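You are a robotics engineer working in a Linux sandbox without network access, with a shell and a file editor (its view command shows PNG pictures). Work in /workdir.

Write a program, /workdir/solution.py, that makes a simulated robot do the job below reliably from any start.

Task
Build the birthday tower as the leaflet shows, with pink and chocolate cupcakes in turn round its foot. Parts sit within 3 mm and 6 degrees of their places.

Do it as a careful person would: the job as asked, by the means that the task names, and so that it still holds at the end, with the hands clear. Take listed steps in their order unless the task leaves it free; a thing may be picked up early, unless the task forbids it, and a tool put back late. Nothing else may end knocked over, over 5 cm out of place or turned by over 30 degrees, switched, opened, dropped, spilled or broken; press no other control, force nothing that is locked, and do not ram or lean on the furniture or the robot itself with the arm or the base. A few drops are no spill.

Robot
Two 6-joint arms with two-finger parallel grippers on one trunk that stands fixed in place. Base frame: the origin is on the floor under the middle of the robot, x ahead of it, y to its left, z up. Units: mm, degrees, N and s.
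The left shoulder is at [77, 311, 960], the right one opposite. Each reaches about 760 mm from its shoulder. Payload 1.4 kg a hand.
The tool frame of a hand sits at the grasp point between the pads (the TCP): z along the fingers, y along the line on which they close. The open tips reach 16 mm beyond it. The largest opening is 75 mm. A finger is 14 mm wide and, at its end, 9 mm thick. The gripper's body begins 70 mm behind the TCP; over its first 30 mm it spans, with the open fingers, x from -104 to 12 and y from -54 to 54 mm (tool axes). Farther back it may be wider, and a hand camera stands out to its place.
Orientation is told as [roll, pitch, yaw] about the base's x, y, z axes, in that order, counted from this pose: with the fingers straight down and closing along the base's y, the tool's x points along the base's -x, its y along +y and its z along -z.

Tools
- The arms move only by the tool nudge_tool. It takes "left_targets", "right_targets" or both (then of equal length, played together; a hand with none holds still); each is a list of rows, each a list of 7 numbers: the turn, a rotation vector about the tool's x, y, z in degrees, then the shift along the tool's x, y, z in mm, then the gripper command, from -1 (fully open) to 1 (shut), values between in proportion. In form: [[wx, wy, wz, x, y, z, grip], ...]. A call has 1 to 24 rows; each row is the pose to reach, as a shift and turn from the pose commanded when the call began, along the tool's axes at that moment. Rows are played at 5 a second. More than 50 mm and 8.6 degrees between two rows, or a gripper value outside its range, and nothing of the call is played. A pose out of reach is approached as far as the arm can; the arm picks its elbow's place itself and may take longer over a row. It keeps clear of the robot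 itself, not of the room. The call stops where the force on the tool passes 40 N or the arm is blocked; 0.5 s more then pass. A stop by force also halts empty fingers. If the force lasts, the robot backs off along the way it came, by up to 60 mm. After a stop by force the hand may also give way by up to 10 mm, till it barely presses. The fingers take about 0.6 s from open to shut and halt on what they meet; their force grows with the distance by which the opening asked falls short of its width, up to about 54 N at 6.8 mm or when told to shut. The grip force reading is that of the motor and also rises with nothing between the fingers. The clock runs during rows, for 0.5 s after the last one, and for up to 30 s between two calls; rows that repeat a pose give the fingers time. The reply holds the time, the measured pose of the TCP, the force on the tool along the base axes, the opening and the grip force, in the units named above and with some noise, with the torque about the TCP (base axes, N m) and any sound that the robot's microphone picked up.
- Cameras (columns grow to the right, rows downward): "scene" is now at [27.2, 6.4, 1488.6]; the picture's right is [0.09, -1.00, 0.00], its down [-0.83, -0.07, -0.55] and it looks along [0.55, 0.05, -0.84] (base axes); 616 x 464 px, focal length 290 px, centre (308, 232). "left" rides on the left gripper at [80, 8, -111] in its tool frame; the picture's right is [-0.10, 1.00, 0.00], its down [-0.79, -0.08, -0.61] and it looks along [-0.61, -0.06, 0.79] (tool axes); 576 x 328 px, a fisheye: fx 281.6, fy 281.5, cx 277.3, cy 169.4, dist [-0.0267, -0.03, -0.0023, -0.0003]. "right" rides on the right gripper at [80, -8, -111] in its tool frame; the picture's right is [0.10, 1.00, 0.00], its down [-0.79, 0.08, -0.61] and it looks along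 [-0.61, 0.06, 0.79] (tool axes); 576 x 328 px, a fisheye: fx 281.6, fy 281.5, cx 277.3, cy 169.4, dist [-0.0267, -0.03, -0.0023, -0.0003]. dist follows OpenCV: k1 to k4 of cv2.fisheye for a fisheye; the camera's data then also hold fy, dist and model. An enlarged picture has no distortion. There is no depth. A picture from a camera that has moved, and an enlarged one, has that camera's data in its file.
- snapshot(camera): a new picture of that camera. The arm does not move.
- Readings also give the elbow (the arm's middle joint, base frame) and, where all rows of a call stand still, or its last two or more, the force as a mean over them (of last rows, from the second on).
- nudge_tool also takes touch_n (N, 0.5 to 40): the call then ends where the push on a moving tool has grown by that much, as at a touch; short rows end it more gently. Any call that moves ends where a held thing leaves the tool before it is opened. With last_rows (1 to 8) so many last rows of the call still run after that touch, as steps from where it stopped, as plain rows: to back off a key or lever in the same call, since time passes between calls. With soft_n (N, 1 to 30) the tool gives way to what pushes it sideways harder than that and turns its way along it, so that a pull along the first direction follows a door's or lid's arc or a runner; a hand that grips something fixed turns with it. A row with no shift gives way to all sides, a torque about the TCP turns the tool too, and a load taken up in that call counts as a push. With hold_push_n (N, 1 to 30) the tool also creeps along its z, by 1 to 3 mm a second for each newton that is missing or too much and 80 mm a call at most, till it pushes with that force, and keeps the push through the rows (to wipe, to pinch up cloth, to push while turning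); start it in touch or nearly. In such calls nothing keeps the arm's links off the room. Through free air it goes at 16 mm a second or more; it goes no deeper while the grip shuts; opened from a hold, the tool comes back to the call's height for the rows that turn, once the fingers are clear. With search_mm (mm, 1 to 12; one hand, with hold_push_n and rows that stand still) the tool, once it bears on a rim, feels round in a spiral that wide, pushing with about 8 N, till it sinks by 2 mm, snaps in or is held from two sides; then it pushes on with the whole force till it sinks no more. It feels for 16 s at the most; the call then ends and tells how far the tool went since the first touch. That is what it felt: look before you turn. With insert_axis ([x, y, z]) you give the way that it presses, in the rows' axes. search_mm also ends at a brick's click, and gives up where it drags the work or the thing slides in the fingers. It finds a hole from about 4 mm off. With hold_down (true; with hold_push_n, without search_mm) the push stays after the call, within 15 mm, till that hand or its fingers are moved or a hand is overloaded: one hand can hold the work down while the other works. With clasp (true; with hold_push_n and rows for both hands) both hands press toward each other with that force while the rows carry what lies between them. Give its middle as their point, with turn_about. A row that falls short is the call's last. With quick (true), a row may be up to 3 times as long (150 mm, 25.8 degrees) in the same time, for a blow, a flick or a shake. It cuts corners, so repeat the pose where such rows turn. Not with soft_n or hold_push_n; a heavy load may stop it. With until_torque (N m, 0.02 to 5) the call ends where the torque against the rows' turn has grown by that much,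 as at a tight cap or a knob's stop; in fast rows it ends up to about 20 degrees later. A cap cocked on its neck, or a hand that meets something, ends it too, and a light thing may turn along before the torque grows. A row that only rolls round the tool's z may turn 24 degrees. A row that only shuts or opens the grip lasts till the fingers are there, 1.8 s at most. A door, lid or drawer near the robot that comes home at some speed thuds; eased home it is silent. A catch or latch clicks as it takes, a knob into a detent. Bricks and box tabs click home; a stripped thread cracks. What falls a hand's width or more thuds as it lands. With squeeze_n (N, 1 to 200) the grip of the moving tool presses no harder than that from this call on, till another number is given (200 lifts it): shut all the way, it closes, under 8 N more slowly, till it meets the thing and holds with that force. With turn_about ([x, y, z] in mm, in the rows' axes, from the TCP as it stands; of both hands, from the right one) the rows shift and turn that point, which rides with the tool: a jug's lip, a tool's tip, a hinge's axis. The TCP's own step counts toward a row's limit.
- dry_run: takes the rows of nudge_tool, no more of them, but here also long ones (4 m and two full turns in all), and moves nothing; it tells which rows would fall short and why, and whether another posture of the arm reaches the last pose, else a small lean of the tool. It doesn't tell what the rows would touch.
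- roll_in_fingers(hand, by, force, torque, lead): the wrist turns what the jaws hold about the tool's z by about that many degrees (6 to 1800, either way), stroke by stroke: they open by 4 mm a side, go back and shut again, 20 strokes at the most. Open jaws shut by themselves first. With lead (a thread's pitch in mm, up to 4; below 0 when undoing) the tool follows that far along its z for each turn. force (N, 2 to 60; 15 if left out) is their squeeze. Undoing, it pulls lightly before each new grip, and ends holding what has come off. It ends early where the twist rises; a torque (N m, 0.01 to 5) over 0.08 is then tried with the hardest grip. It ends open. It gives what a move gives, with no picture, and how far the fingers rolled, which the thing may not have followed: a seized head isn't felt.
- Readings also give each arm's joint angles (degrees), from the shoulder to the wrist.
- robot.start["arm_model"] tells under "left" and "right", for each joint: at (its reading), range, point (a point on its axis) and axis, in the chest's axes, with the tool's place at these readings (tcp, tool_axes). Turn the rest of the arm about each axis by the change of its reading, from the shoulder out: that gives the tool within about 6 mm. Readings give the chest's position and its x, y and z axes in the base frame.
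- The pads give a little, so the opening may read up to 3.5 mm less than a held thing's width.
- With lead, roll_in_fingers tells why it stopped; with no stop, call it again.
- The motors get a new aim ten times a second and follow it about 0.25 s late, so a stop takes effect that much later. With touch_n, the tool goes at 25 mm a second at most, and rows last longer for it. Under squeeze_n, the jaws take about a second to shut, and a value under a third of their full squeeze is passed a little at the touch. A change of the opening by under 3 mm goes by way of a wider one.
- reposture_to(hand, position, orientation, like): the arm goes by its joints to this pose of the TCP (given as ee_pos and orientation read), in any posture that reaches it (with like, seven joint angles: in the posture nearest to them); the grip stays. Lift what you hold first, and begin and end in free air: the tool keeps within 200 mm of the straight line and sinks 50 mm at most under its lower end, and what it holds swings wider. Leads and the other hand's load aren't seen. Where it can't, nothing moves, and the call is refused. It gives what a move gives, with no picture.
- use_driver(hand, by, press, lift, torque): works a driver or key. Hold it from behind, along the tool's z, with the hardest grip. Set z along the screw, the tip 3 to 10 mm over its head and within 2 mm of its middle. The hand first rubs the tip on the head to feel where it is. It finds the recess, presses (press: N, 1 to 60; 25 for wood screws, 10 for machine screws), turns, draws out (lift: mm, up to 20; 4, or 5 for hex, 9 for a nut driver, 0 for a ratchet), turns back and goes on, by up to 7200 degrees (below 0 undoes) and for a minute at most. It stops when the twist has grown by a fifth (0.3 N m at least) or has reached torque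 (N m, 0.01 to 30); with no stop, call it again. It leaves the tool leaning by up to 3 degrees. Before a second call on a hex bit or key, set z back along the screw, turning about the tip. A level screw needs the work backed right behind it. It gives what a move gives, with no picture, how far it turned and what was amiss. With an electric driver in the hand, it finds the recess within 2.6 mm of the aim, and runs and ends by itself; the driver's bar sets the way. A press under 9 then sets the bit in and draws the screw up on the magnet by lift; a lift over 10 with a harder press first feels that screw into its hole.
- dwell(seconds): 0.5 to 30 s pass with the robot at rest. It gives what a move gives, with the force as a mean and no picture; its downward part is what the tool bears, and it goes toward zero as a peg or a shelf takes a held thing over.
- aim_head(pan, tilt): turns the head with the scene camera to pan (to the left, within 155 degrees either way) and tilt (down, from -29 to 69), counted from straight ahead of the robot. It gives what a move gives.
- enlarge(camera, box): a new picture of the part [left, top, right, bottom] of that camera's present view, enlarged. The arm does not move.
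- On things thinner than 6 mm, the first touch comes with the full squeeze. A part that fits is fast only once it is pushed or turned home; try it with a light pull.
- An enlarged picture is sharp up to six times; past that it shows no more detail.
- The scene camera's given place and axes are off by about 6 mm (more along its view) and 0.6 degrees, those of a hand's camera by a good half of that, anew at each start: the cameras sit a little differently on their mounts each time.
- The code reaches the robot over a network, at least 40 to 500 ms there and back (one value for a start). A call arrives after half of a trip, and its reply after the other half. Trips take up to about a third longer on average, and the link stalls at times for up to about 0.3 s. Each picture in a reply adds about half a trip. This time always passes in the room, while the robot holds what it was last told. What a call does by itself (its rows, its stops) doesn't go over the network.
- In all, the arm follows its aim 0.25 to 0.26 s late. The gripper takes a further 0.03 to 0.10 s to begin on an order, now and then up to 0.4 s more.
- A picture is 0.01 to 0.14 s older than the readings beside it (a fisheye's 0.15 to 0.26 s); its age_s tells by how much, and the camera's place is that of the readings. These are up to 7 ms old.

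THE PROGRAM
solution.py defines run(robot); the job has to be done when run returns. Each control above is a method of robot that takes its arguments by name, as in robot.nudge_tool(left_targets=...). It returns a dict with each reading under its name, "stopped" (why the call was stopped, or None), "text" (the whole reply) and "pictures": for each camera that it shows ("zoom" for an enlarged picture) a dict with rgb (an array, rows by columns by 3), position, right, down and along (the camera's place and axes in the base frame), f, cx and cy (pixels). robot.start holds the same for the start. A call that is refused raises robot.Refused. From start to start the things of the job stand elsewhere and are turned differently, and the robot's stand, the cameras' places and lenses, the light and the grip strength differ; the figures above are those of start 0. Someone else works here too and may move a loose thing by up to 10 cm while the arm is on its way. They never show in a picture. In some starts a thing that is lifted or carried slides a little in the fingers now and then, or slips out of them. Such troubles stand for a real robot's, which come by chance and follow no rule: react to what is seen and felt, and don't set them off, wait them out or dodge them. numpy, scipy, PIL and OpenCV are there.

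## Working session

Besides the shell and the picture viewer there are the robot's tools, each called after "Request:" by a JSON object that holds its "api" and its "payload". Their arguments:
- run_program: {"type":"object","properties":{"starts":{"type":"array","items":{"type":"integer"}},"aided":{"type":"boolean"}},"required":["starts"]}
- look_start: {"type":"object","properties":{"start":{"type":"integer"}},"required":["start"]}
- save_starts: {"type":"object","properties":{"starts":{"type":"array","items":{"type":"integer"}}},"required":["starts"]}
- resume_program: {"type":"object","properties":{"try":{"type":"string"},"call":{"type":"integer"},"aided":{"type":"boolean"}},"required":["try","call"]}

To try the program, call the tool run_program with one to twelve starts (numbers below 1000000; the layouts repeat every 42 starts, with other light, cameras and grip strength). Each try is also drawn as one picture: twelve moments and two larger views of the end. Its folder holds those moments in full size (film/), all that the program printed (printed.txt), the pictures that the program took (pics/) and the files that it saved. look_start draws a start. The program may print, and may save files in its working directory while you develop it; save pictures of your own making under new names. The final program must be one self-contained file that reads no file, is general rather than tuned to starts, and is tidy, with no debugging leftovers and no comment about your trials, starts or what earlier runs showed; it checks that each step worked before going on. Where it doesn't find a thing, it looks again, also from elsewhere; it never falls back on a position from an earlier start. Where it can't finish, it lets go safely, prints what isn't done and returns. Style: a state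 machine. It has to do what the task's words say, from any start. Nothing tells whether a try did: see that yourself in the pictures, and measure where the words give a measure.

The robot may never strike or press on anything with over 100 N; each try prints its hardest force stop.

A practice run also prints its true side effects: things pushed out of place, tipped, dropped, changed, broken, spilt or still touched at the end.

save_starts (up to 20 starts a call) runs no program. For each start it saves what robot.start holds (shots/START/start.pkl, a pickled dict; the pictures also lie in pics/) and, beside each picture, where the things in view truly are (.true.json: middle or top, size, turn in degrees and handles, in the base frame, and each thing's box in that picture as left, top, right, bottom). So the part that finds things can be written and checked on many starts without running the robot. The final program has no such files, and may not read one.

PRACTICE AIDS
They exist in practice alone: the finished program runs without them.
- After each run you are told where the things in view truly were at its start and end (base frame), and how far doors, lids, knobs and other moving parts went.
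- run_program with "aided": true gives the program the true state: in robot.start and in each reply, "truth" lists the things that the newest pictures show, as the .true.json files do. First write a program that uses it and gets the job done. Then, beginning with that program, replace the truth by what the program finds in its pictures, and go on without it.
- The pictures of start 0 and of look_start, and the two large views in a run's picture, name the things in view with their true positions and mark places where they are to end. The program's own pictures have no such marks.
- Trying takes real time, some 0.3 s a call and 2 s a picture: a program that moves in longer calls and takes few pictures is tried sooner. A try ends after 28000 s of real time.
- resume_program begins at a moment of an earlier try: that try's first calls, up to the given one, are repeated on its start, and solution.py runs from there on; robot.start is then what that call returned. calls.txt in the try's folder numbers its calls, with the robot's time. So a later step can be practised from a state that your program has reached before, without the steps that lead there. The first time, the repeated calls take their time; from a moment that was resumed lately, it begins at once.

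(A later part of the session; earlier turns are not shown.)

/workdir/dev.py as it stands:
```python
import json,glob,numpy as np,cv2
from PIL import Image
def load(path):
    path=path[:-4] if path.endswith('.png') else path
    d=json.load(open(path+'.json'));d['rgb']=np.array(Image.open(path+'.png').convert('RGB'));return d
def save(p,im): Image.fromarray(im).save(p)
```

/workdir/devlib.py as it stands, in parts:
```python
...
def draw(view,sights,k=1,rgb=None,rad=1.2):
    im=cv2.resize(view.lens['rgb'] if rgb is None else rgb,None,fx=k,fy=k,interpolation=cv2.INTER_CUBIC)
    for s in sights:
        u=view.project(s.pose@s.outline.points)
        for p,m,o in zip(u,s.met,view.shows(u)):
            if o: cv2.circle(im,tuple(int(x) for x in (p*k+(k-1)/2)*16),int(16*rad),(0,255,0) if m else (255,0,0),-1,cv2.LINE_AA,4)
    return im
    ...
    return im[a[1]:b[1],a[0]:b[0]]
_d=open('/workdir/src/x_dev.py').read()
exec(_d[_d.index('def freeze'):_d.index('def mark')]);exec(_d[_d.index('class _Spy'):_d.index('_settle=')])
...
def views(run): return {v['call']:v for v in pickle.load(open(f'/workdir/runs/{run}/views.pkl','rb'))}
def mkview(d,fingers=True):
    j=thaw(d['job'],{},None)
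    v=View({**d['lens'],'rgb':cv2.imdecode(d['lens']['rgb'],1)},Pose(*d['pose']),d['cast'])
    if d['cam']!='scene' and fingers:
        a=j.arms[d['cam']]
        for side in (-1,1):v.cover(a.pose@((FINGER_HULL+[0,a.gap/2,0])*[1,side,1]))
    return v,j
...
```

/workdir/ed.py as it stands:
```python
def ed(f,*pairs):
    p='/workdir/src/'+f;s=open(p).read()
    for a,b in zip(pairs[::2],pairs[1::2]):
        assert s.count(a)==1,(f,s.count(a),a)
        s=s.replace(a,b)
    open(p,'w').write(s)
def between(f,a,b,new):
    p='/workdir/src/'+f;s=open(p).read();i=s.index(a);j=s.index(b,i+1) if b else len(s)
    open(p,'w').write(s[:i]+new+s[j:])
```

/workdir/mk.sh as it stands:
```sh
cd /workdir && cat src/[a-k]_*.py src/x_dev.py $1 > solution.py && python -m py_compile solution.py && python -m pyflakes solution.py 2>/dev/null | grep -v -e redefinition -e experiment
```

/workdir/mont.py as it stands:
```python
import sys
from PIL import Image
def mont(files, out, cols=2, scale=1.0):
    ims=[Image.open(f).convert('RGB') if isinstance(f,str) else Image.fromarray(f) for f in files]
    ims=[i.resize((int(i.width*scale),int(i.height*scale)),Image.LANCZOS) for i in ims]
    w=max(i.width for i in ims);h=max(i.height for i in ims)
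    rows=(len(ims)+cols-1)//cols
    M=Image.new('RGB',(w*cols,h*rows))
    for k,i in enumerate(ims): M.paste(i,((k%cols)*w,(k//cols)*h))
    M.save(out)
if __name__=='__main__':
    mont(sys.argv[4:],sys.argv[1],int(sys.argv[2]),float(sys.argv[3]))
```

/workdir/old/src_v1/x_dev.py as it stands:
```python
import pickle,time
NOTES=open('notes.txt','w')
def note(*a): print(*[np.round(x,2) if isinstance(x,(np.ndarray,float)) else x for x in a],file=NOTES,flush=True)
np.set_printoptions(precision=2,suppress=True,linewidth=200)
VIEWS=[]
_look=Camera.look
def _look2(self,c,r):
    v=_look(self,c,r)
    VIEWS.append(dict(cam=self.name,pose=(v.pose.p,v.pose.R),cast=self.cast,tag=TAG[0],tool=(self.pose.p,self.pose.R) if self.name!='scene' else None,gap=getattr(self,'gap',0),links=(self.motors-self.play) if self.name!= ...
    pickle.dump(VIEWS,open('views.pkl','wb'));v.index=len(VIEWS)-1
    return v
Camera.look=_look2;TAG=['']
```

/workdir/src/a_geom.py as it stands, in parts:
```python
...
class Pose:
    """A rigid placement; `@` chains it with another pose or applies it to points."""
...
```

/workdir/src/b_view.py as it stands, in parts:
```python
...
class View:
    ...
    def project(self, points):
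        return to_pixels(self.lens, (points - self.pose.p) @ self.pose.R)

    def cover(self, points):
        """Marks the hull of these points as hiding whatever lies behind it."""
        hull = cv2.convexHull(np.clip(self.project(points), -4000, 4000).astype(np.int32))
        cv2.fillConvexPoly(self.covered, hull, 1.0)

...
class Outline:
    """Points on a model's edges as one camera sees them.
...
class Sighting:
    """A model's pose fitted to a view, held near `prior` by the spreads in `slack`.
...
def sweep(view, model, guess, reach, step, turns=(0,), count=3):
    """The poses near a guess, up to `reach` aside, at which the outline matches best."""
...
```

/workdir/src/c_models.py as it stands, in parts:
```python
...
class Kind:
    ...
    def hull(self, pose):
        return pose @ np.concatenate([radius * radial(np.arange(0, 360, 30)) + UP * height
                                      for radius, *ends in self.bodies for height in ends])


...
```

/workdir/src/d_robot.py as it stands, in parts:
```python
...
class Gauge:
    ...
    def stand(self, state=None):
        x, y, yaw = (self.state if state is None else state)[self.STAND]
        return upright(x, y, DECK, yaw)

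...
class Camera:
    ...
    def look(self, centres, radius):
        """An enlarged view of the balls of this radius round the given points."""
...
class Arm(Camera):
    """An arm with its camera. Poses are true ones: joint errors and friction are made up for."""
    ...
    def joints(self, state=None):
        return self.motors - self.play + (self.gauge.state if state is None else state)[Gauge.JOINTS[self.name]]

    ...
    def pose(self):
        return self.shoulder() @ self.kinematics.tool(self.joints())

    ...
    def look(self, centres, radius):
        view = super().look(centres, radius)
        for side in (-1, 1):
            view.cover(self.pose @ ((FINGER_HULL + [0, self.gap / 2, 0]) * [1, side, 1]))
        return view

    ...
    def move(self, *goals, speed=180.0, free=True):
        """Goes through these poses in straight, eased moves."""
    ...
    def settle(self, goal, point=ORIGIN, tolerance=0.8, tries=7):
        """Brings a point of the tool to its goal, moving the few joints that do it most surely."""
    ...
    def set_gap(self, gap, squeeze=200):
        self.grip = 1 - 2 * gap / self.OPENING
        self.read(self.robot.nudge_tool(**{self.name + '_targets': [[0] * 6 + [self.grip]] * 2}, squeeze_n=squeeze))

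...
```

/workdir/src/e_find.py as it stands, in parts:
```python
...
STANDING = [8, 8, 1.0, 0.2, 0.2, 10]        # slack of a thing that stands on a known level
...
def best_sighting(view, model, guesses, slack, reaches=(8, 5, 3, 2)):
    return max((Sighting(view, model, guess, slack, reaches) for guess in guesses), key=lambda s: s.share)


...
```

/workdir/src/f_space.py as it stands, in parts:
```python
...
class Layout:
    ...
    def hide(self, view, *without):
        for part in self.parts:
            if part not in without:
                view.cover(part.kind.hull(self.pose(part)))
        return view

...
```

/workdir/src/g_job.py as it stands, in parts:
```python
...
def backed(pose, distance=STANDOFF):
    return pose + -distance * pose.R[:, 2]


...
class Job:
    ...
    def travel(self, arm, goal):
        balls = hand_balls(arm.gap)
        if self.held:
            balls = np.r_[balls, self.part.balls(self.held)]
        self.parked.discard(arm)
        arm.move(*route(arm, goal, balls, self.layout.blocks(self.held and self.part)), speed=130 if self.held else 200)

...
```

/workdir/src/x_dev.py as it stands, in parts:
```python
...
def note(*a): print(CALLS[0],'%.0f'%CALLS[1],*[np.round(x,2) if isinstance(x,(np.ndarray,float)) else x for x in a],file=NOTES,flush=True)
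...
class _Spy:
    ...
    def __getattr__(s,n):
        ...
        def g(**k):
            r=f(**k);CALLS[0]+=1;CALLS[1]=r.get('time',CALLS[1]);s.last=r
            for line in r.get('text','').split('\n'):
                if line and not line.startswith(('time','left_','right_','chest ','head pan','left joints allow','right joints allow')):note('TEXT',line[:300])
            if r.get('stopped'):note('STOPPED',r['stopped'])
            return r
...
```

```bash
cd /workdir; grep -v STATE runs/018_start2/notes.txt | cut -c1-200
```

```text
4 5 TEXT taken
5 5 TEXT 4.00 times; it has an f, cx and cy of its own
6 5 TEXT 4.00 times; it has an f, cx and cy of its own
7 5 TEXT 4.00 times; it has an f, cx and cy of its own
8 5 TEXT 4.00 times; it has an f, cx and cy of its own
9 5 TEXT 4.00 times; it has an f, cx and cy of its own
10 5 TEXT 4.00 times; it has an f, cx and cy of its own
10 5 survey pillar (0.97, array([ 405., -157.,  762.])) (0.93, array([ 408., -205.,  762.])) (0.87, array([ 412., -253.,  762.])) (0.87, array([ 416., -301.,  762.]))
10 5 survey pink cupcake (0.87, array([392., 424., 744.])) (0.83, array([539., 394., 744.])) (0.79, array([459., 320., 744.])) (0.74, array([616., 391., 744.]))
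10 5 survey chocolate cupcake (0.97, array([364., 303., 744.])) (0.97, array([611., 312., 744.])) (0.97, array([463., 398., 744.])) (0.86, array([531., 291., 744.]))
10 5 survey cake (0.7, array([ 572., -218.,  784.]))
10 5 survey candle (0.76, array([ 355., -161.,  762.])) (0.71, array([ 362., -257.,  762.])) (0.7, array([ 359., -209.,  762.])) (0.61, array([ 366., -305.,  762.]))
12 26 TEXT 1.40 times; it has an f, cx and cy of its own
12 26 stand left 0.97 [-1.99 -1.24 -3.73 -0.79  0.69  2.74]
13 26 TEXT 1.41 times; it has an f, cx and cy of its own
15 31 TEXT 1.40 times; it has an f, cx and cy of its own
15 31 stand left 0.94 [ 0.81  0.02 -0.33  0.1   0.14  0.16]
17 36 TEXT 1.40 times; it has an f, cx and cy of its own
17 36 stand left 0.92 [ 0.63  0.26  0.36  0.11 -0.21  0.06]
19 40 TEXT 1.39 times; it has an f, cx and cy of its own
19 40 stand left 0.95 [-0.27  0.09 -1.12  0.1   0.26  0.06]
21 44 TEXT 1.44 times; it has an f, cx and cy of its own
21 44 stand left 0.93 [-0.53  2.7  -1.83  0.56 -0.08  0.04]
21 44 [  0.25   0.3    0.91  -0.96  -0.51  -2.67   1.29  -0.2    2.57  -0.    -0.6   -0.     2.06   1.07  -4.31   0.11   0.28   0.07   0.     0.     0.     0.     0.     0.     0.     0.     0.     0.
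   0.     0.     0.     0.     0.    -0.31   0.08  -6.86  -0.02  -0.21  -0.06 477.43  50.6    9.15]
27 60 TEXT 1.41 times; it has an f, cx and cy of its own
27 60 stand right 0.8 [ 5.21 17.34 11.55  0.04 -3.79  2.95]
28 60 TEXT 1.41 times; it has an f, cx and cy of its own
30 64 TEXT 1.41 times; it has an f, cx and cy of its own
30 64 stand right 0.75 [ 2.5  -1.17 -1.23 -0.17 -0.65 -0.37]
32 70 TEXT 1.41 times; it has an f, cx and cy of its own
32 70 stand right 0.91 [ 1.03  0.71  0.99  0.15 -0.22 -0.18]
34 73 TEXT 1.43 times; it has an f, cx and cy of its own
34 73 stand right 0.78 [-1.61 -1.51 -0.71 -0.2   0.29 -0.1 ]
36 77 TEXT 1.43 times; it has an f, cx and cy of its own
36 77 stand right 0.84 [ 0.36 -1.67 -1.03 -0.19 -0.1   0.04]
36 77 [  0.57   0.26   0.98  -0.99  -0.5   -2.7   -1.03   1.35   2.59  -0.01  -0.6   -0.     2.09   1.07  -4.34   0.11   0.27   0.06  -1.3    0.38   0.77   2.48  -2.35   2.44   5.16  -2.53  -1.4   -0.
  -2.93   1.03  -0.18  -0.09   0.23  -1.84   3.    -9.38  -0.05  -0.05   0.23 473.48  49.91   8.8 ]
40 85 TEXT 4.00 times; it has an f, cx and cy of its own
41 85 TEXT 4.00 times; it has an f, cx and cy of its own
42 85 TEXT 4.00 times; it has an f, cx and cy of its own
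43 85 TEXT 4.00 times; it has an f, cx and cy of its own
44 85 TEXT 4.00 times; it has an f, cx and cy of its own
45 85 TEXT 4.00 times; it has an f, cx and cy of its own
45 85 survey pillar (0.99, array([ 398., -156.,  762.])) (0.95, array([ 402., -204.,  762.])) (0.87, array([ 405., -252.,  762.])) (0.87, array([ 409., -299.,  762.]))
45 85 survey pink cupcake (0.86, array([388., 425., 744.])) (0.8, array([454., 320., 744.])) (0.8, array([533., 394., 744.])) (0.76, array([611., 391., 744.]))
45 85 survey chocolate cupcake (0.97, array([606., 312., 744.])) (0.97, array([458., 399., 744.])) (0.95, array([359., 304., 744.])) (0.88, array([526., 292., 744.]))
45 85 survey cake (0.7, array([ 565., -218.,  784.]))
45 85 survey candle (0.71, array([ 348., -160.,  762.])) (0.7, array([ 352., -208.,  762.])) (0.67, array([ 356., -256.,  762.])) (0.67, array([ 359., -304.,  762.]))
45 85 turn [-69.3  69.3   0. ] 0.0 [443.42  29.85 762.  ] (0, 10) 6.7
48 103 TEXT 1.43 times; it has an f, cx and cy of its own
48 103 stand left 0.98 [-0.85 -0.94  0.52 -0.06  0.05 -0.27]
50 106   settle 1 [ 1.27 -1.4  -6.16] [-0.83 -0.09 -0.62] [ 0.03  0.09 -0.22]
51 108 ring gap 48.7
54 112 lag [17.38 10.82  0.    0.    0.    2.96]
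56 114 TEXT 1.42 times; it has an f, cx and cy of its own
56 114 stand left 0.96 [ 2.07  3.99  0.17 -0.06 -0.05  1.4 ]
58 121 plan pillar [ 408.51 -299.47  762.  ] 0 8.0 30.0
61 129 TEXT 1.39 times; it has an f, cx and cy of its own
61 129 part 0.85 [-0.4   0.39  0.31 -0.06 -0.06 -4.63]
64 134   settle 2 [ 1.48 -0.19  0.57] [-0.71 -0.13  0.36] [0.11 0.21 0.14]
65 135 gap 18.7 [-1.31 -0.24  0.14  0.11  0.46 -0.17]
69 144 TEXT 1.40 times; it has an f, cx and cy of its own
69 144 held 1.0 [ 0.3  -0.3   0.39 -0.35  0.46  4.35] 18.6
69 144 stand right 0.65 [ 1.99  0.56  1.7   0.11 -0.37 -0.03]
75 152   settle 5 [0.66 0.65 3.01] [-0.07 -0.03 -0.97] [-0.17 -0.09  0.27]
76 154 insert [ 0.07  0.03 19.47] [-0.1   0.08 -0.27] [0.15 0.06 0.14]
80 159 TEXT 1.40 times; it has an f, cx and cy of its own
80 159 placed 0.85 [ 2.83  1.75  0.16 -0.36  0.22 -4.68]
80 159 plan pillar [ 404.89 -251.7   762.  ] 3 8.0 30.0
83 165 TEXT 1.39 times; it has an f, cx and cy of its own
83 165 part 0.91 [ 1.4  -1.37 -0.21  0.03 -0.01  7.77]
85 169   settle 1 [ 1.52 -0.02 -0.99] [-0.37 -0.08 -0.43] [ 0.19  0.26 -0.07]
86 170 gap 18.8 [-0.14 -0.24  0.08  0.13  0.17 -0.09]
89 178 TEXT 1.41 times; it has an f, cx and cy of its own
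89 178 held 1.0 [ 0.46 -0.2   0.5  -0.01 -0.37  5.05] 18.8
89 178 stand right 0.79 [ 0.93  0.3   0.08  0.24 -0.21  0.17]
95 186   settle 5 [-2.76 -1.31 -2.6 ] [0.41 0.28 0.57] [-0.08 -0.23  0.35]
96 188 insert [-0.41 -0.28 17.93] [-0.39  0.65  1.21] [-0.12 -0.02  0.04]
100 192 TEXT 1.41 times; it has an f, cx and cy of its own
100 192 placed 0.95 [ 1.62  1.39  0.32 -0.2   0.2   6.49]
100 192 plan pillar [ 401.5  -203.95  762.  ] 1 8.0 30.0
103 197 TEXT 1.39 times; it has an f, cx and cy of its own
103 197 part 0.92 [-0.96 -0.99 -0.4   0.06  0.05 -4.02]
104 199   settle 0 [-0.19 -0.37 -0.35] [-0.19 -0.37 -0.35] [ 0.06  0.22 -0.12]
105 201 gap 19.6 [ 0.03 -0.33  2.39  0.27 -0.08  0.07]
108 208 TEXT 1.40 times; it has an f, cx and cy of its own
108 208 held 1.0 [ 0.51 -0.23  0.91 -0.06 -0.41  4.35] 19.6
108 208 stand right 0.7 [ 0.33 -0.14  0.01  0.06 -0.22 -0.13]
110 211   settle 1 [ 0.59  0.22 -0.65] [ 0.5   0.28 -0.66] [ 0.14  0.02 -0.07]
111 213 insert [-0.5  -0.28 19.16] [-0.46  0.37  1.  ] [-0.1   0.04 -0.12]
115 217 TEXT 1.41 times; it has an f, cx and cy of its own
115 217 placed 0.81 [ 0.82  2.14 -0.22 -0.28  0.31  1.84]
115 217 plan pillar [ 397.92 -156.07  762.  ] 2 8.0 30.0
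118 222 TEXT 1.40 times; it has an f, cx and cy of its own
118 222 part 0.88 [-1.73 -1.67 -0.5   0.01 -0.06  7.85]
120 226   settle 1 [-0.99  0.75 -1.88] [-0.36 -0.42 -0.13] [-0.32 -0.3  -0.2 ]
121 227 gap 18.6 [-0.31 -0.39  0.02 -0.31 -0.33 -0.2 ]
124 232 TEXT 1.40 times; it has an f, cx and cy of its own
124 232 held 0.82 [ 0.26  0.25  0.92  0.01 -0.48  1.13] 18.6
124 232 stand right 0.7 [-0.54 -0.32 -0.72  0.09  0.08  0.03]
126 235   settle 1 [-0.24  1.85  0.62] [-0.04  0.31  0.37] [-0.23 -0.12 -0.01]
127 237 insert [ 0.04 -0.31 18.13] [0.58 0.7  1.25] [0.06 0.17 0.15]
131 241 TEXT 1.40 times; it has an f, cx and cy of its own
131 241 placed 0.87 [ 1.02  1.24  0.21 -0.26  0.2   2.06]
134 248 plan pink cupcake [387.65 424.99 744.  ] 1 5.81 25.0
137 254 TEXT 1.40 times; it has an f, cx and cy of its own
137 254 part 0.71 [-1.52  0.79  0.82 -0.01 -0.    4.53]
139 258   settle 1 [-1.81 -0.24 -1.35] [ 0.91  0.29 -0.09] [ 0.22 -0.4   0.27]
140 260 gap 39.1 [ 1.67  0.4   0.1   0.2  -0.61  0.46]
143 266 TEXT 1.40 times; it has an f, cx and cy of its own
143 266 held 0.71 [ 0.35 -0.25 -0.79  0.09 -0.13  0.08] 39.1
143 266 stand left 0.71 [ 0.26 -1.54  0.15 -0.14 -0.17  0.03]
149 274   settle 5 [-4.08  1.36 -2.65] [-0.31  0.01  0.27] [ 0.01 -0.17 -0.41]
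150 276 insert [ 0.31 -0.01  7.43] [-0.28  0.29  0.49] [ 0.07  0.02 -0.2 ]
154 280 TEXT 1.40 times; it has an f, cx and cy of its own
154 280 placed 0.84 [-2.43  1.67  2.55 -0.09  0.66  0.01]
154 280 plan pink cupcake [453.51 320.36 744.  ] 2 5.81 25.0
157 284 TEXT 1.41 times; it has an f, cx and cy of its own
157 284 part 0.86 [-1.08  0.95  0.14  0.01 -0.02 -2.83]
158 287   settle 0 [ 0.33 -0.09 -1.74] [ 0.33 -0.09 -1.74] [ 0.24 -0.12 -0.01]
159 289 gap 39.7 [-1.96 -0.14 -2.03  0.28  0.43 -0.16]
163 297 TEXT 1.40 times; it has an f, cx and cy of its own
163 297 held 0.73 [ 0.62 -1.32 -0.11  0.44 -0.3   0.87] 39.7
163 297 stand left 0.73 [-0.77 -0.81 -0.63 -0.51  0.01  0.16]
166 302   settle 2 [-1.35  1.42 -0.53] [0.09 0.4  0.54] [-0.04  0.19  0.3 ]
167 303 insert [-0.09 -0.4   7.16] [-2.17  1.21  0.49] [ 0.09 -0.22  0.19]
171 307 TEXT 1.40 times; it has an f, cx and cy of its own
171 307 placed 0.87 [-0.41  1.73  2.3  -1.22  0.09 -0.01]
171 307 turn [-69.3  69.3   0. ] 59.48 [443.42  29.85 762.  ] (0, 20) 6.34
174 314 TEXT 1.41 times; it has an f, cx and cy of its own
174 314 stand left 0.92 [-0.07  0.97 -0.68  0.04  0.06 -0.  ]
176 318   settle 1 [-1.36  0.81 -9.02] [-1.04  0.6  -1.21] [-0.02 -0.01 -0.22]
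177 320 ring gap 48.7
180 326 lag [-2.97 -6.26  0.    0.    0.   -2.61]
182 328 TEXT 1.44 times; it has an f, cx and cy of its own
182 328 stand left 0.83 [ 1.41 -2.89  1.1  -0.   -0.17 -1.41]
182 328 turn [69.3 69.3  0. ] 90.12 [443.42  29.85 762.  ] (0, 20) 6.34
185 335 TEXT 1.45 times; it has an f, cx and cy of its own
185 335 stand left 0.95 [ 0.31 -0.5  -0.71 -0.09  0.02 -0.06]
190 343   settle 4 [-1.51  0.49 -9.05] [-0.77  0.67 -1.56] [ 0.01 -0.11 -0.02]
191 345 ring gap 49.0
195 353 lag [-7.66 -2.95  0.    0.    0.   -3.14]
197 355 TEXT 1.44 times; it has an f, cx and cy of its own
197 355 stand left 0.66 [ 1.76 -8.12  0.7   0.   -0.05 -2.68]
197 355 plan pink cupcake [532.98 394.49 744.  ] 0 6.39 30.0
200 363 TEXT 1.41 times; it has an f, cx and cy of its own
200 363 part 0.77 [ 0.49  0.52  0.92  0.01 -0.    3.62]
204 369   settle 3 [1.34 0.72 0.02] [0.94 0.22 0.04] [-0.14 -0.05 -0.18]
205 371 gap 38.7 [-0.59 -0.38 -0.4  -0.3   0.32 -0.23]
208 378 TEXT 1.41 times; it has an f, cx and cy of its own
208 378 held 0.72 [ 0.4  -0.06  1.52  0.1  -2.41  0.12] 38.7
208 378 stand left 0.89 [ 0.14 -0.69  0.06 -0.02 -0.04 -0.16]
209 380   settle 0 [-0.01  0.51  0.23] [-0.01  0.51  0.23] [ 0.2  -0.43  0.01]
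210 382 insert [ 0.01 -0.51  7.47] [ 5.52 -3.19  3.14] [ 0.66  1.49 -0.15]
212 384   settle 1 [-0.11  0.39 -1.45] [-0.16 -0.38  0.59] [-0.18  0.01  0.5 ]
213 386 insert [ 1.93 -0.93  7.11] [ 8.07 -5.08  4.33] [0.61 1.77 0.2 ]
217 391   settle 3 [ 0.94 -0.8  -0.04] [-0.37  0.2  -0.52] [ 0.3   0.3  -0.36]
218 393 insert [-1.4   1.11  8.22] [-0.23 -0.16  1.32] [ 0.68  0.76 -0.12]
222 397 TEXT 1.41 times; it has an f, cx and cy of its own
222 397 placed 0.39 [ 1.01 -0.89 -0.06  0.17  0.99  0.  ]
222 397 turn [ 69.3 -69.3   0. ] 35.41 [443.42  29.85 762.  ] (0, 20) 6.34
225 401 TEXT 1.45 times; it has an f, cx and cy of its own
225 401 stand left 0.97 [ 0.   -0.94 -0.33  0.04 -0.06 -0.01]
228 407   settle 2 [-1.94 -0.68 -8.43] [-0.58  0.33 -1.04] [ 0.31 -0.55  0.24]
229 408 ring gap 48.8
232 414 lag [-3.05 -8.43  0.    0.    0.   -3.67]
234 416 TEXT 1.45 times; it has an f, cx and cy of its own
234 416 stand left 0.91 [-2.1  -2.23  0.64 -0.19 -0.03 -1.56]
234 416 plan pink cupcake [610.91 391.39 744.  ] 3 5.81 25.0
237 422 TEXT 1.41 times; it has an f, cx and cy of its own
237 422 part 0.76 [ 0.41  0.52  0.88 -0.02  0.01 -4.69]
238 424   settle 0 [-0.27  0.46 -0.92] [-0.27  0.46 -0.92] [0.06 0.14 0.11]
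239 426 gap 40.5 [-3.93 -0.77 -1.46 -0.21  0.61  0.02]
242 433 TEXT 1.38 times; it has an f, cx and cy of its own
242 433 held 0.67 [ 0.09 -0.06  0.82  0.01 -0.1  -0.01] 36.6
242 433 stand left 0.85 [ 0.07  0.01 -0.39 -0.01 -0.15 -0.19]
243 435   settle 0 [0.46 0.12 0.34] [0.46 0.12 0.34] [-0.05 -0.12 -0.11]
244 436 insert [-0.46 -0.12  7.36] [-0.18  0.61  0.58] [-0.17  0.1   0.04]
248 440 TEXT 1.39 times; it has an f, cx and cy of its own
248 440 placed 0.86 [-2.23 -1.    2.54  0.01 -0.65 -0.11]
248 440 turn [ 69.3 -69.3   0. ] -39.6 [443.42  29.85 762.  ] (0, 20) 6.34
251 447 TEXT 1.45 times; it has an f, cx and cy of its own
251 447 stand left 0.91 [-0.06 -1.07 -0.38 -0.24  0.09 -0.1 ]
259 459   settle 7 [-1.37  1.44 -8.08] [-1.1   0.82 -1.05] [-0.31  0.03  0.37]
260 461 ring gap 48.8
263 466 lag [-4.13  9.21  0.    0.    0.    2.78]
265 468 TEXT 1.44 times; it has an f, cx and cy of its own
265 468 stand left 0.81 [ 6.79  0.3   0.07 -0.07 -0.    1.61]
265 468 plan chocolate cupcake [358.81 304.33 744.  ] 3 6.39 25.0
268 475 TEXT 1.41 times; it has an f, cx and cy of its own
268 475 part 0.97 [-1.92  0.21  0.92  0.02  0.04  3.35]
269 478   settle 0 [0.86 0.   0.72] [0.86 0.   0.72] [-0.09 -0.36 -0.17]
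270 480 gap 38.5 [-1.54 -0.05  0.51 -0.17 -0.06 -0.16]
273 486 TEXT 1.39 times; it has an f, cx and cy of its own
273 486 held 0.59 [-0.41  0.17  1.46 -0.21  2.34  0.3 ] 38.5
273 486 stand left 0.75 [-0.25 -0.83  0.28 -0.19 -0.12 -0.05]
274 487   settle 0 [ 0.52  0.3  -0.43] [ 0.52  0.3  -0.43] [ 0.14 -0.16  0.08]
275 489 insert [-0.52 -0.3   8.13] [0.44 0.24 1.84] [ 0.06  0.23 -0.01]
279 493 TEXT 1.40 times; it has an f, cx and cy of its own
279 493 placed 0.88 [ 0.58 -0.8   0.16  2.47  0.85 -0.03]
279 493 turn [69.3 69.3  0. ] -91.87 [443.42  29.85 762.  ] (0, 20) 6.34
282 499 TEXT 1.45 times; it has an f, cx and cy of its own
282 499 stand left 0.88 [ 0.89 -0.09  0.37 -0.05 -0.13  0.03]
284 503   settle 1 [ 0.66  0.57 -7.14] [ 0.08  0.71 -0.4 ] [-0.17  0.01  0.  ]
285 505 ring gap 48.8
289 513 lag [-3.42  7.08  0.    0.    0.    2.6 ]
291 515 TEXT 1.46 times; it has an f, cx and cy of its own
291 515 stand left 0.54 [12.86  1.54  0.02  0.    0.05  6.24]
291 515 plan chocolate cupcake [457.75 399.12 744.  ] 0 6.39 25.0
294 523 TEXT 1.40 times; it has an f, cx and cy of its own
294 523 part 0.79 [ 0.63  0.94  0.78  0.    0.03 -4.67]
296 526   settle 1 [-1.33 -0.22 -1.11] [-0.91 -0.05 -0.99] [0.03 0.07 0.07]
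297 528 gap 40.0 [ 0.41  0.24 -0.59  0.08 -0.24  0.11]
300 534 TEXT 1.38 times; it has an f, cx and cy of its own
300 534 held 0.58 [ 0.22  0.53  0.6   0.11  0.54 -0.04] 39.1
300 534 stand left 0.73 [-0.12 -0.44 -0.73 -0.06 -0.06 -0.07]
305 541   settle 4 [-0.24 -0.81 -0.17] [-0.29 -0.02 -0.01] [0.22 0.15 0.31]
306 542 insert [0.29 0.02 7.71] [ 1.38 -0.38  1.41] [ 0.23  0.62 -0.09]
310 546 TEXT 1.40 times; it has an f, cx and cy of its own
310 546 placed 0.91 [-0.    0.75 -0.15  1.88  0.83 -0.02]
310 546 turn [-69.3  69.3   0. ] -98.44 [443.42  29.85 762.  ] (0, 20) 6.34
313 553 TEXT 1.45 times; it has an f, cx and cy of its own
313 553 stand left 0.86 [ 0.38 -0.05  0.74  0.04 -0.15  0.02]
315 557   settle 1 [-0.58  0.09 -6.95] [-0.69  0.48  0.01] [ 0.05 -0.05 -0.18]
316 558 ring gap 48.8
320 567 lag [-12.63   2.2    0.     0.     0.     1.78]
322 569 TEXT 1.46 times; it has an f, cx and cy of its own
322 569 stand left 0.32 [ 9.75 -0.21  0.32  1.17  0.56  3.57]
322 569 SETBACK the stand is not where it was
322 569 real 555.61 cpu 59.08
```

```bash
cd /workdir; export OMP_NUM_THREADS=1; python - <<'E'
from ed import *
ed('x_dev.py',"'right joints allow'))","'right joints allow','taken')) and 'times; it has' not in line")
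E
cat > t1.py <<'E'
from devlib import *
V=views('018_start2')
ims=[]
for c in (143,154,208,222,273,279):
    v,j=mkview(V[c]);a=j.arm;p=j.part
    if j.held:
        S=Sighting(v,p.kind.model,a.pose@j.held,[1,1,2.5,1,2,5],(12,8,5,3,2));v.cover(p.kind.hull(S.pose));j.layout.hide(v,p)
        T=Sighting(v,stand_model,j.gauge.stand(),[30,30,30,6,6,10],(10,7,5,3,2));v.covered*=0;ims.append(draw(v,[S,T]))
    else:
        S=Sighting(v,p.kind.model,j.layout.pose(p),[3,3,1.5,2,2,5]);ims.append(draw(v,[S]))
    print(c,a.pose.p,a.joints(),S.share)
mont(ims,'tmp/m.png',3,0.8)
E
python t1.py
```

```text
143 [434.67 142.51 804.75] [ 22.58  29.76 111.35  15.5   87.79  -4.14] 0.7045454545454546
154 [418.03 152.89 833.54] [ 22.    22.83 114.19  19.76  87.6   -4.27] 0.8428571428571429
208 [347.16  65.29 805.15] [ 39.65  20.48 128.48   1.26  91.     2.64] 0.5476190476190477
222 [327.42  80.57 832.53] [ 39.74  12.29 130.92   8.37  91.12   2.98] 0.38571428571428573
273 [421.65 136.36 802.6 ] [ 21.56  30.26 111.31  19.75  73.73 -37.24] 0.5945945945945946
279 [412.04 154.28 832.5 ] [ 18.92  22.31 116.01  21.21  71.77 -39.84] 0.8793103448275862
```

View /workdir/tmp/m.png

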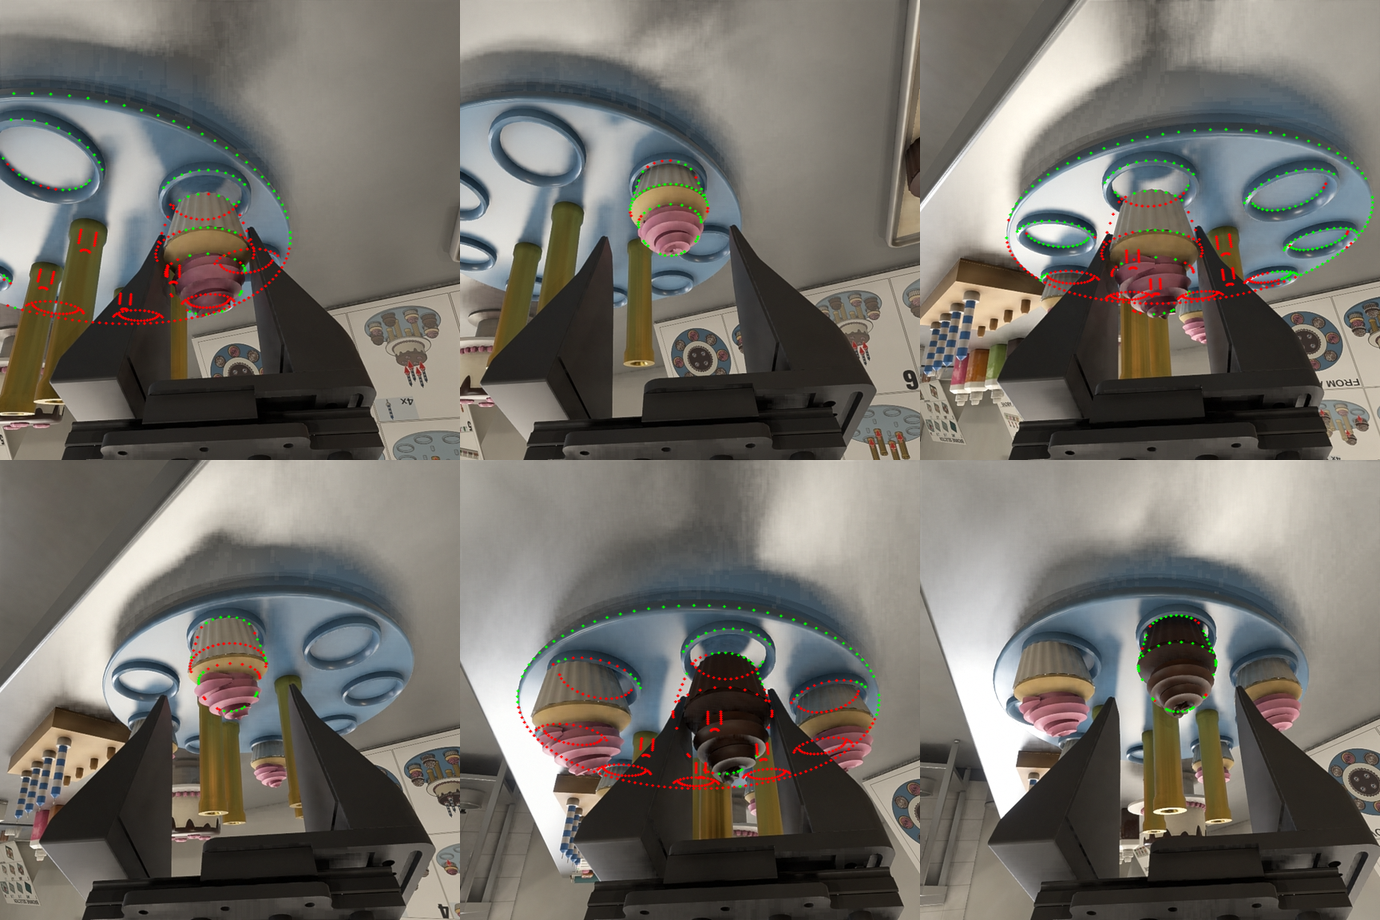

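```bash
cd /workdir; export OMP_NUM_THREADS=1; cat > t1.py <<'E'
from devlib import *
V=views('018_start2')
ims=[]
for c in (143,163,208,242,273,300):
    v,j=mkview(V[c]);a=j.arm;p=j.part
    P=a.pose@j.held
    class S:pose=P;outline=Outline(v,p.kind.model,P);met=np.ones(len(outline.points),bool)
    im=draw(v,[S],2,rgb=(255*(v.lens['rgb']/255)**.6).astype('u1'))
    u=(v.project(P@p.kind.middle)*2).astype(int);ims.append(im[u[1]-200:u[1]+160,u[0]-200:u[0]+200])
mont(ims,'tmp/m.png',3,1.1)
E
python t1.py
```

```text
(no output)
```

View /workdir/tmp/m.png

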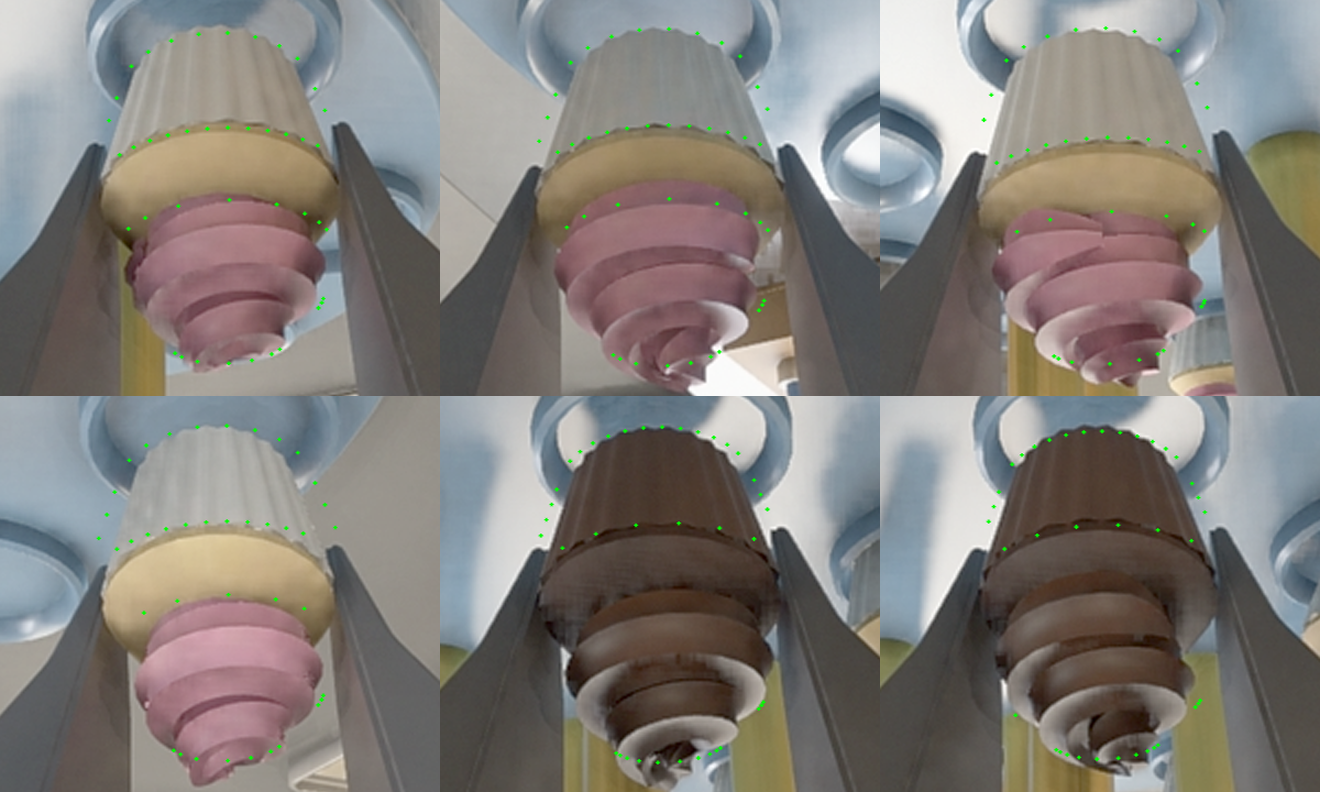

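```bash
cd /workdir; export OMP_NUM_THREADS=1; cat > src/x_t.py <<'E'
RESUME=('018_start2',134,-1)
def experiment(job):
    arm,part=job.arm,job.part;kind=part.kind
    arm.set_gap(58);job.travel(arm, backed(part.pose @ job.hold))
    view = arm.look(part.pose @ kind.middle, 70)
    s=best_sighting(view, kind.model, sweep(view, kind.model, part.pose, 22, 2), STANDING)
    part.pose = Pose(s.pose.p, part.pose.R);tool = part.pose @ job.hold
    arm.move(backed(tool, 12), tool, speed=70);arm.settle(tool, tolerance=0.6)
    Arm.NARROWEST=150
    for g in(58,45,42,39,36):
        arm.set_gap(g,7);note(g,arm.gap,job.robot.last['left_grasp_force'],arm.pose.p);arm.look(part.pose@kind.middle,30)
    arm.set_gap(58);arm.look(part.pose@kind.middle,30)
E
sh mk.sh src/x_t.py
```

```text
(no output)
```

Request:
{"api": "resume_program", "payload": {"try": "018_start2", "call": 134}}

```text
start 2: the program ran to its end; ended at 264 s after 17 calls; force stops 0; side effects: none; picture: runs/019_start2/film.png
truly, at the start (base frame, mm): blue tower stand middle [477.0, 53.0, 759.0], turned -81.0 degrees; pink cupcake middle [386.0, 426.0, 769.0], turned -89.0 degrees; chocolate cupcake middle [359.0, 305.0, 769.0], turned -14.0 degrees; pink cupcake middle [453.0, 322.0, 769.0], turned 91.0 degrees; chocolate cupcake middle [457.0, 400.0, 769.0], turned 138.0 degrees; pink cupcake middle [532.0, 397.0, 769.0], turned -175.0 degrees; chocolate cupcake middle [526.0, 294.0, 769.0], turned -136.0 degrees; pink cupcake middle [608.0, 393.0, 769.0], turned -81.0 degrees; chocolate cupcake middle [605.0, 315.0, 769.0], turned -34.0 degrees; gold pillar middle [404.0, -154.0, 809.0], turned -85.0 degrees; striped candle middle [354.0, -158.0, 786.0], turned -85.0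 degrees; gold pillar middle [408.0, -202.0, 809.0], turned -85.0 degrees; striped candle middle [358.0, -206.0, 786.0], turned -85.0 degrees; gold pillar middle [412.0, -250.0, 809.0], turned -85.0 degrees; striped candle middle [362.0, -254.0, 786.0], turned -85.0 degrees; gold pillar middle [416.0, -298.0, 809.0], turned -85.0 degrees
truly, at the end (base frame, mm): blue tower stand middle [466.0, 48.0, 759.0], turned -76.0 degrees; pink cupcake middle [386.0, 426.0, 769.0], turned -89.0 degrees; chocolate cupcake middle [359.0, 305.0, 769.0], turned -14.0 degrees; pink cupcake middle [453.0, 322.0, 769.0], turned 91.0 degrees; chocolate cupcake middle [457.0, 400.0, 769.0], turned 138.0 degrees; pink cupcake middle [532.0, 397.0, 769.0], turned -175.0 degrees; chocolate cupcake middle [526.0, 294.0, 769.0], turned -136.0 degrees; pink cupcake middle [608.0, 393.0, 769.0], turned -81.0 degrees; chocolate cupcake middle [605.0, 315.0, 769.0], turned -34.0 degrees; gold pillar middle [444.0, 9.0, 809.0], turned -65.0 degrees; striped candle middle [356.0, -161.0, 786.0], turned -84.0 degrees; gold pillar middle [428.0, 71.0, 809.0], turned -103.0 degrees; striped candle middle [360.0, -208.0, 786.0], turned -84.0 degrees; gold pillar middle [506.0, 24.0, 809.0], turned -118.0 degrees; striped candle middle [365.0, -256.0, 786.0], turned -84.0 degrees; gold pillar middle [490.0, 87.0, 809.0], turned -103.0 degrees
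```

```bash
cd /workdir; export OMP_NUM_THREADS=1; cat runs/019_start2/notes.txt; cat > t1.py <<'E'
from devlib import *
V=views('019_start2')
ims=[]
for c in list(V)[1:]:
    v,j=mkview(V[c],False);a=j.arm;p=j.part
    class S:pose=p.pose;outline=Outline(v,p.kind.model,p.pose);met=np.ones(len(outline.points),bool)
    ims.append(draw(v,[S],1,rgb=(255*(v.lens['rgb']/255)**.6).astype('u1'),rad=1.5))
mont(ims,'tmp/m.png',3,0.85)
E
python t1.py
```

```text
139 254   settle 1 [-1.49 -0.23 -1.37] [0.16 0.06 0.13] [ 0.   -0.37  0.19]
140 256 58 58.0 0.0 [383.73 424.5  771.19]
142 257 45 45.0 0.8 [383.08 424.26 770.74]
144 259 TEXT stopped in row 2 (left hand): the held thing left the tool; the commanded pose is now the measured one
144 259 STOPPED stopped in row 2 (left hand): the held thing left the tool; the commanded pose is now the measured one
144 259 42 42.8 2.9 [383.13 424.14 770.74]
146 261 39 39.2 3.3 [383.18 424.13 770.75]
148 263 36 38.0 4.3 [383.18 424.13 770.75]
151 264 real 148.45 cpu 1.98
```

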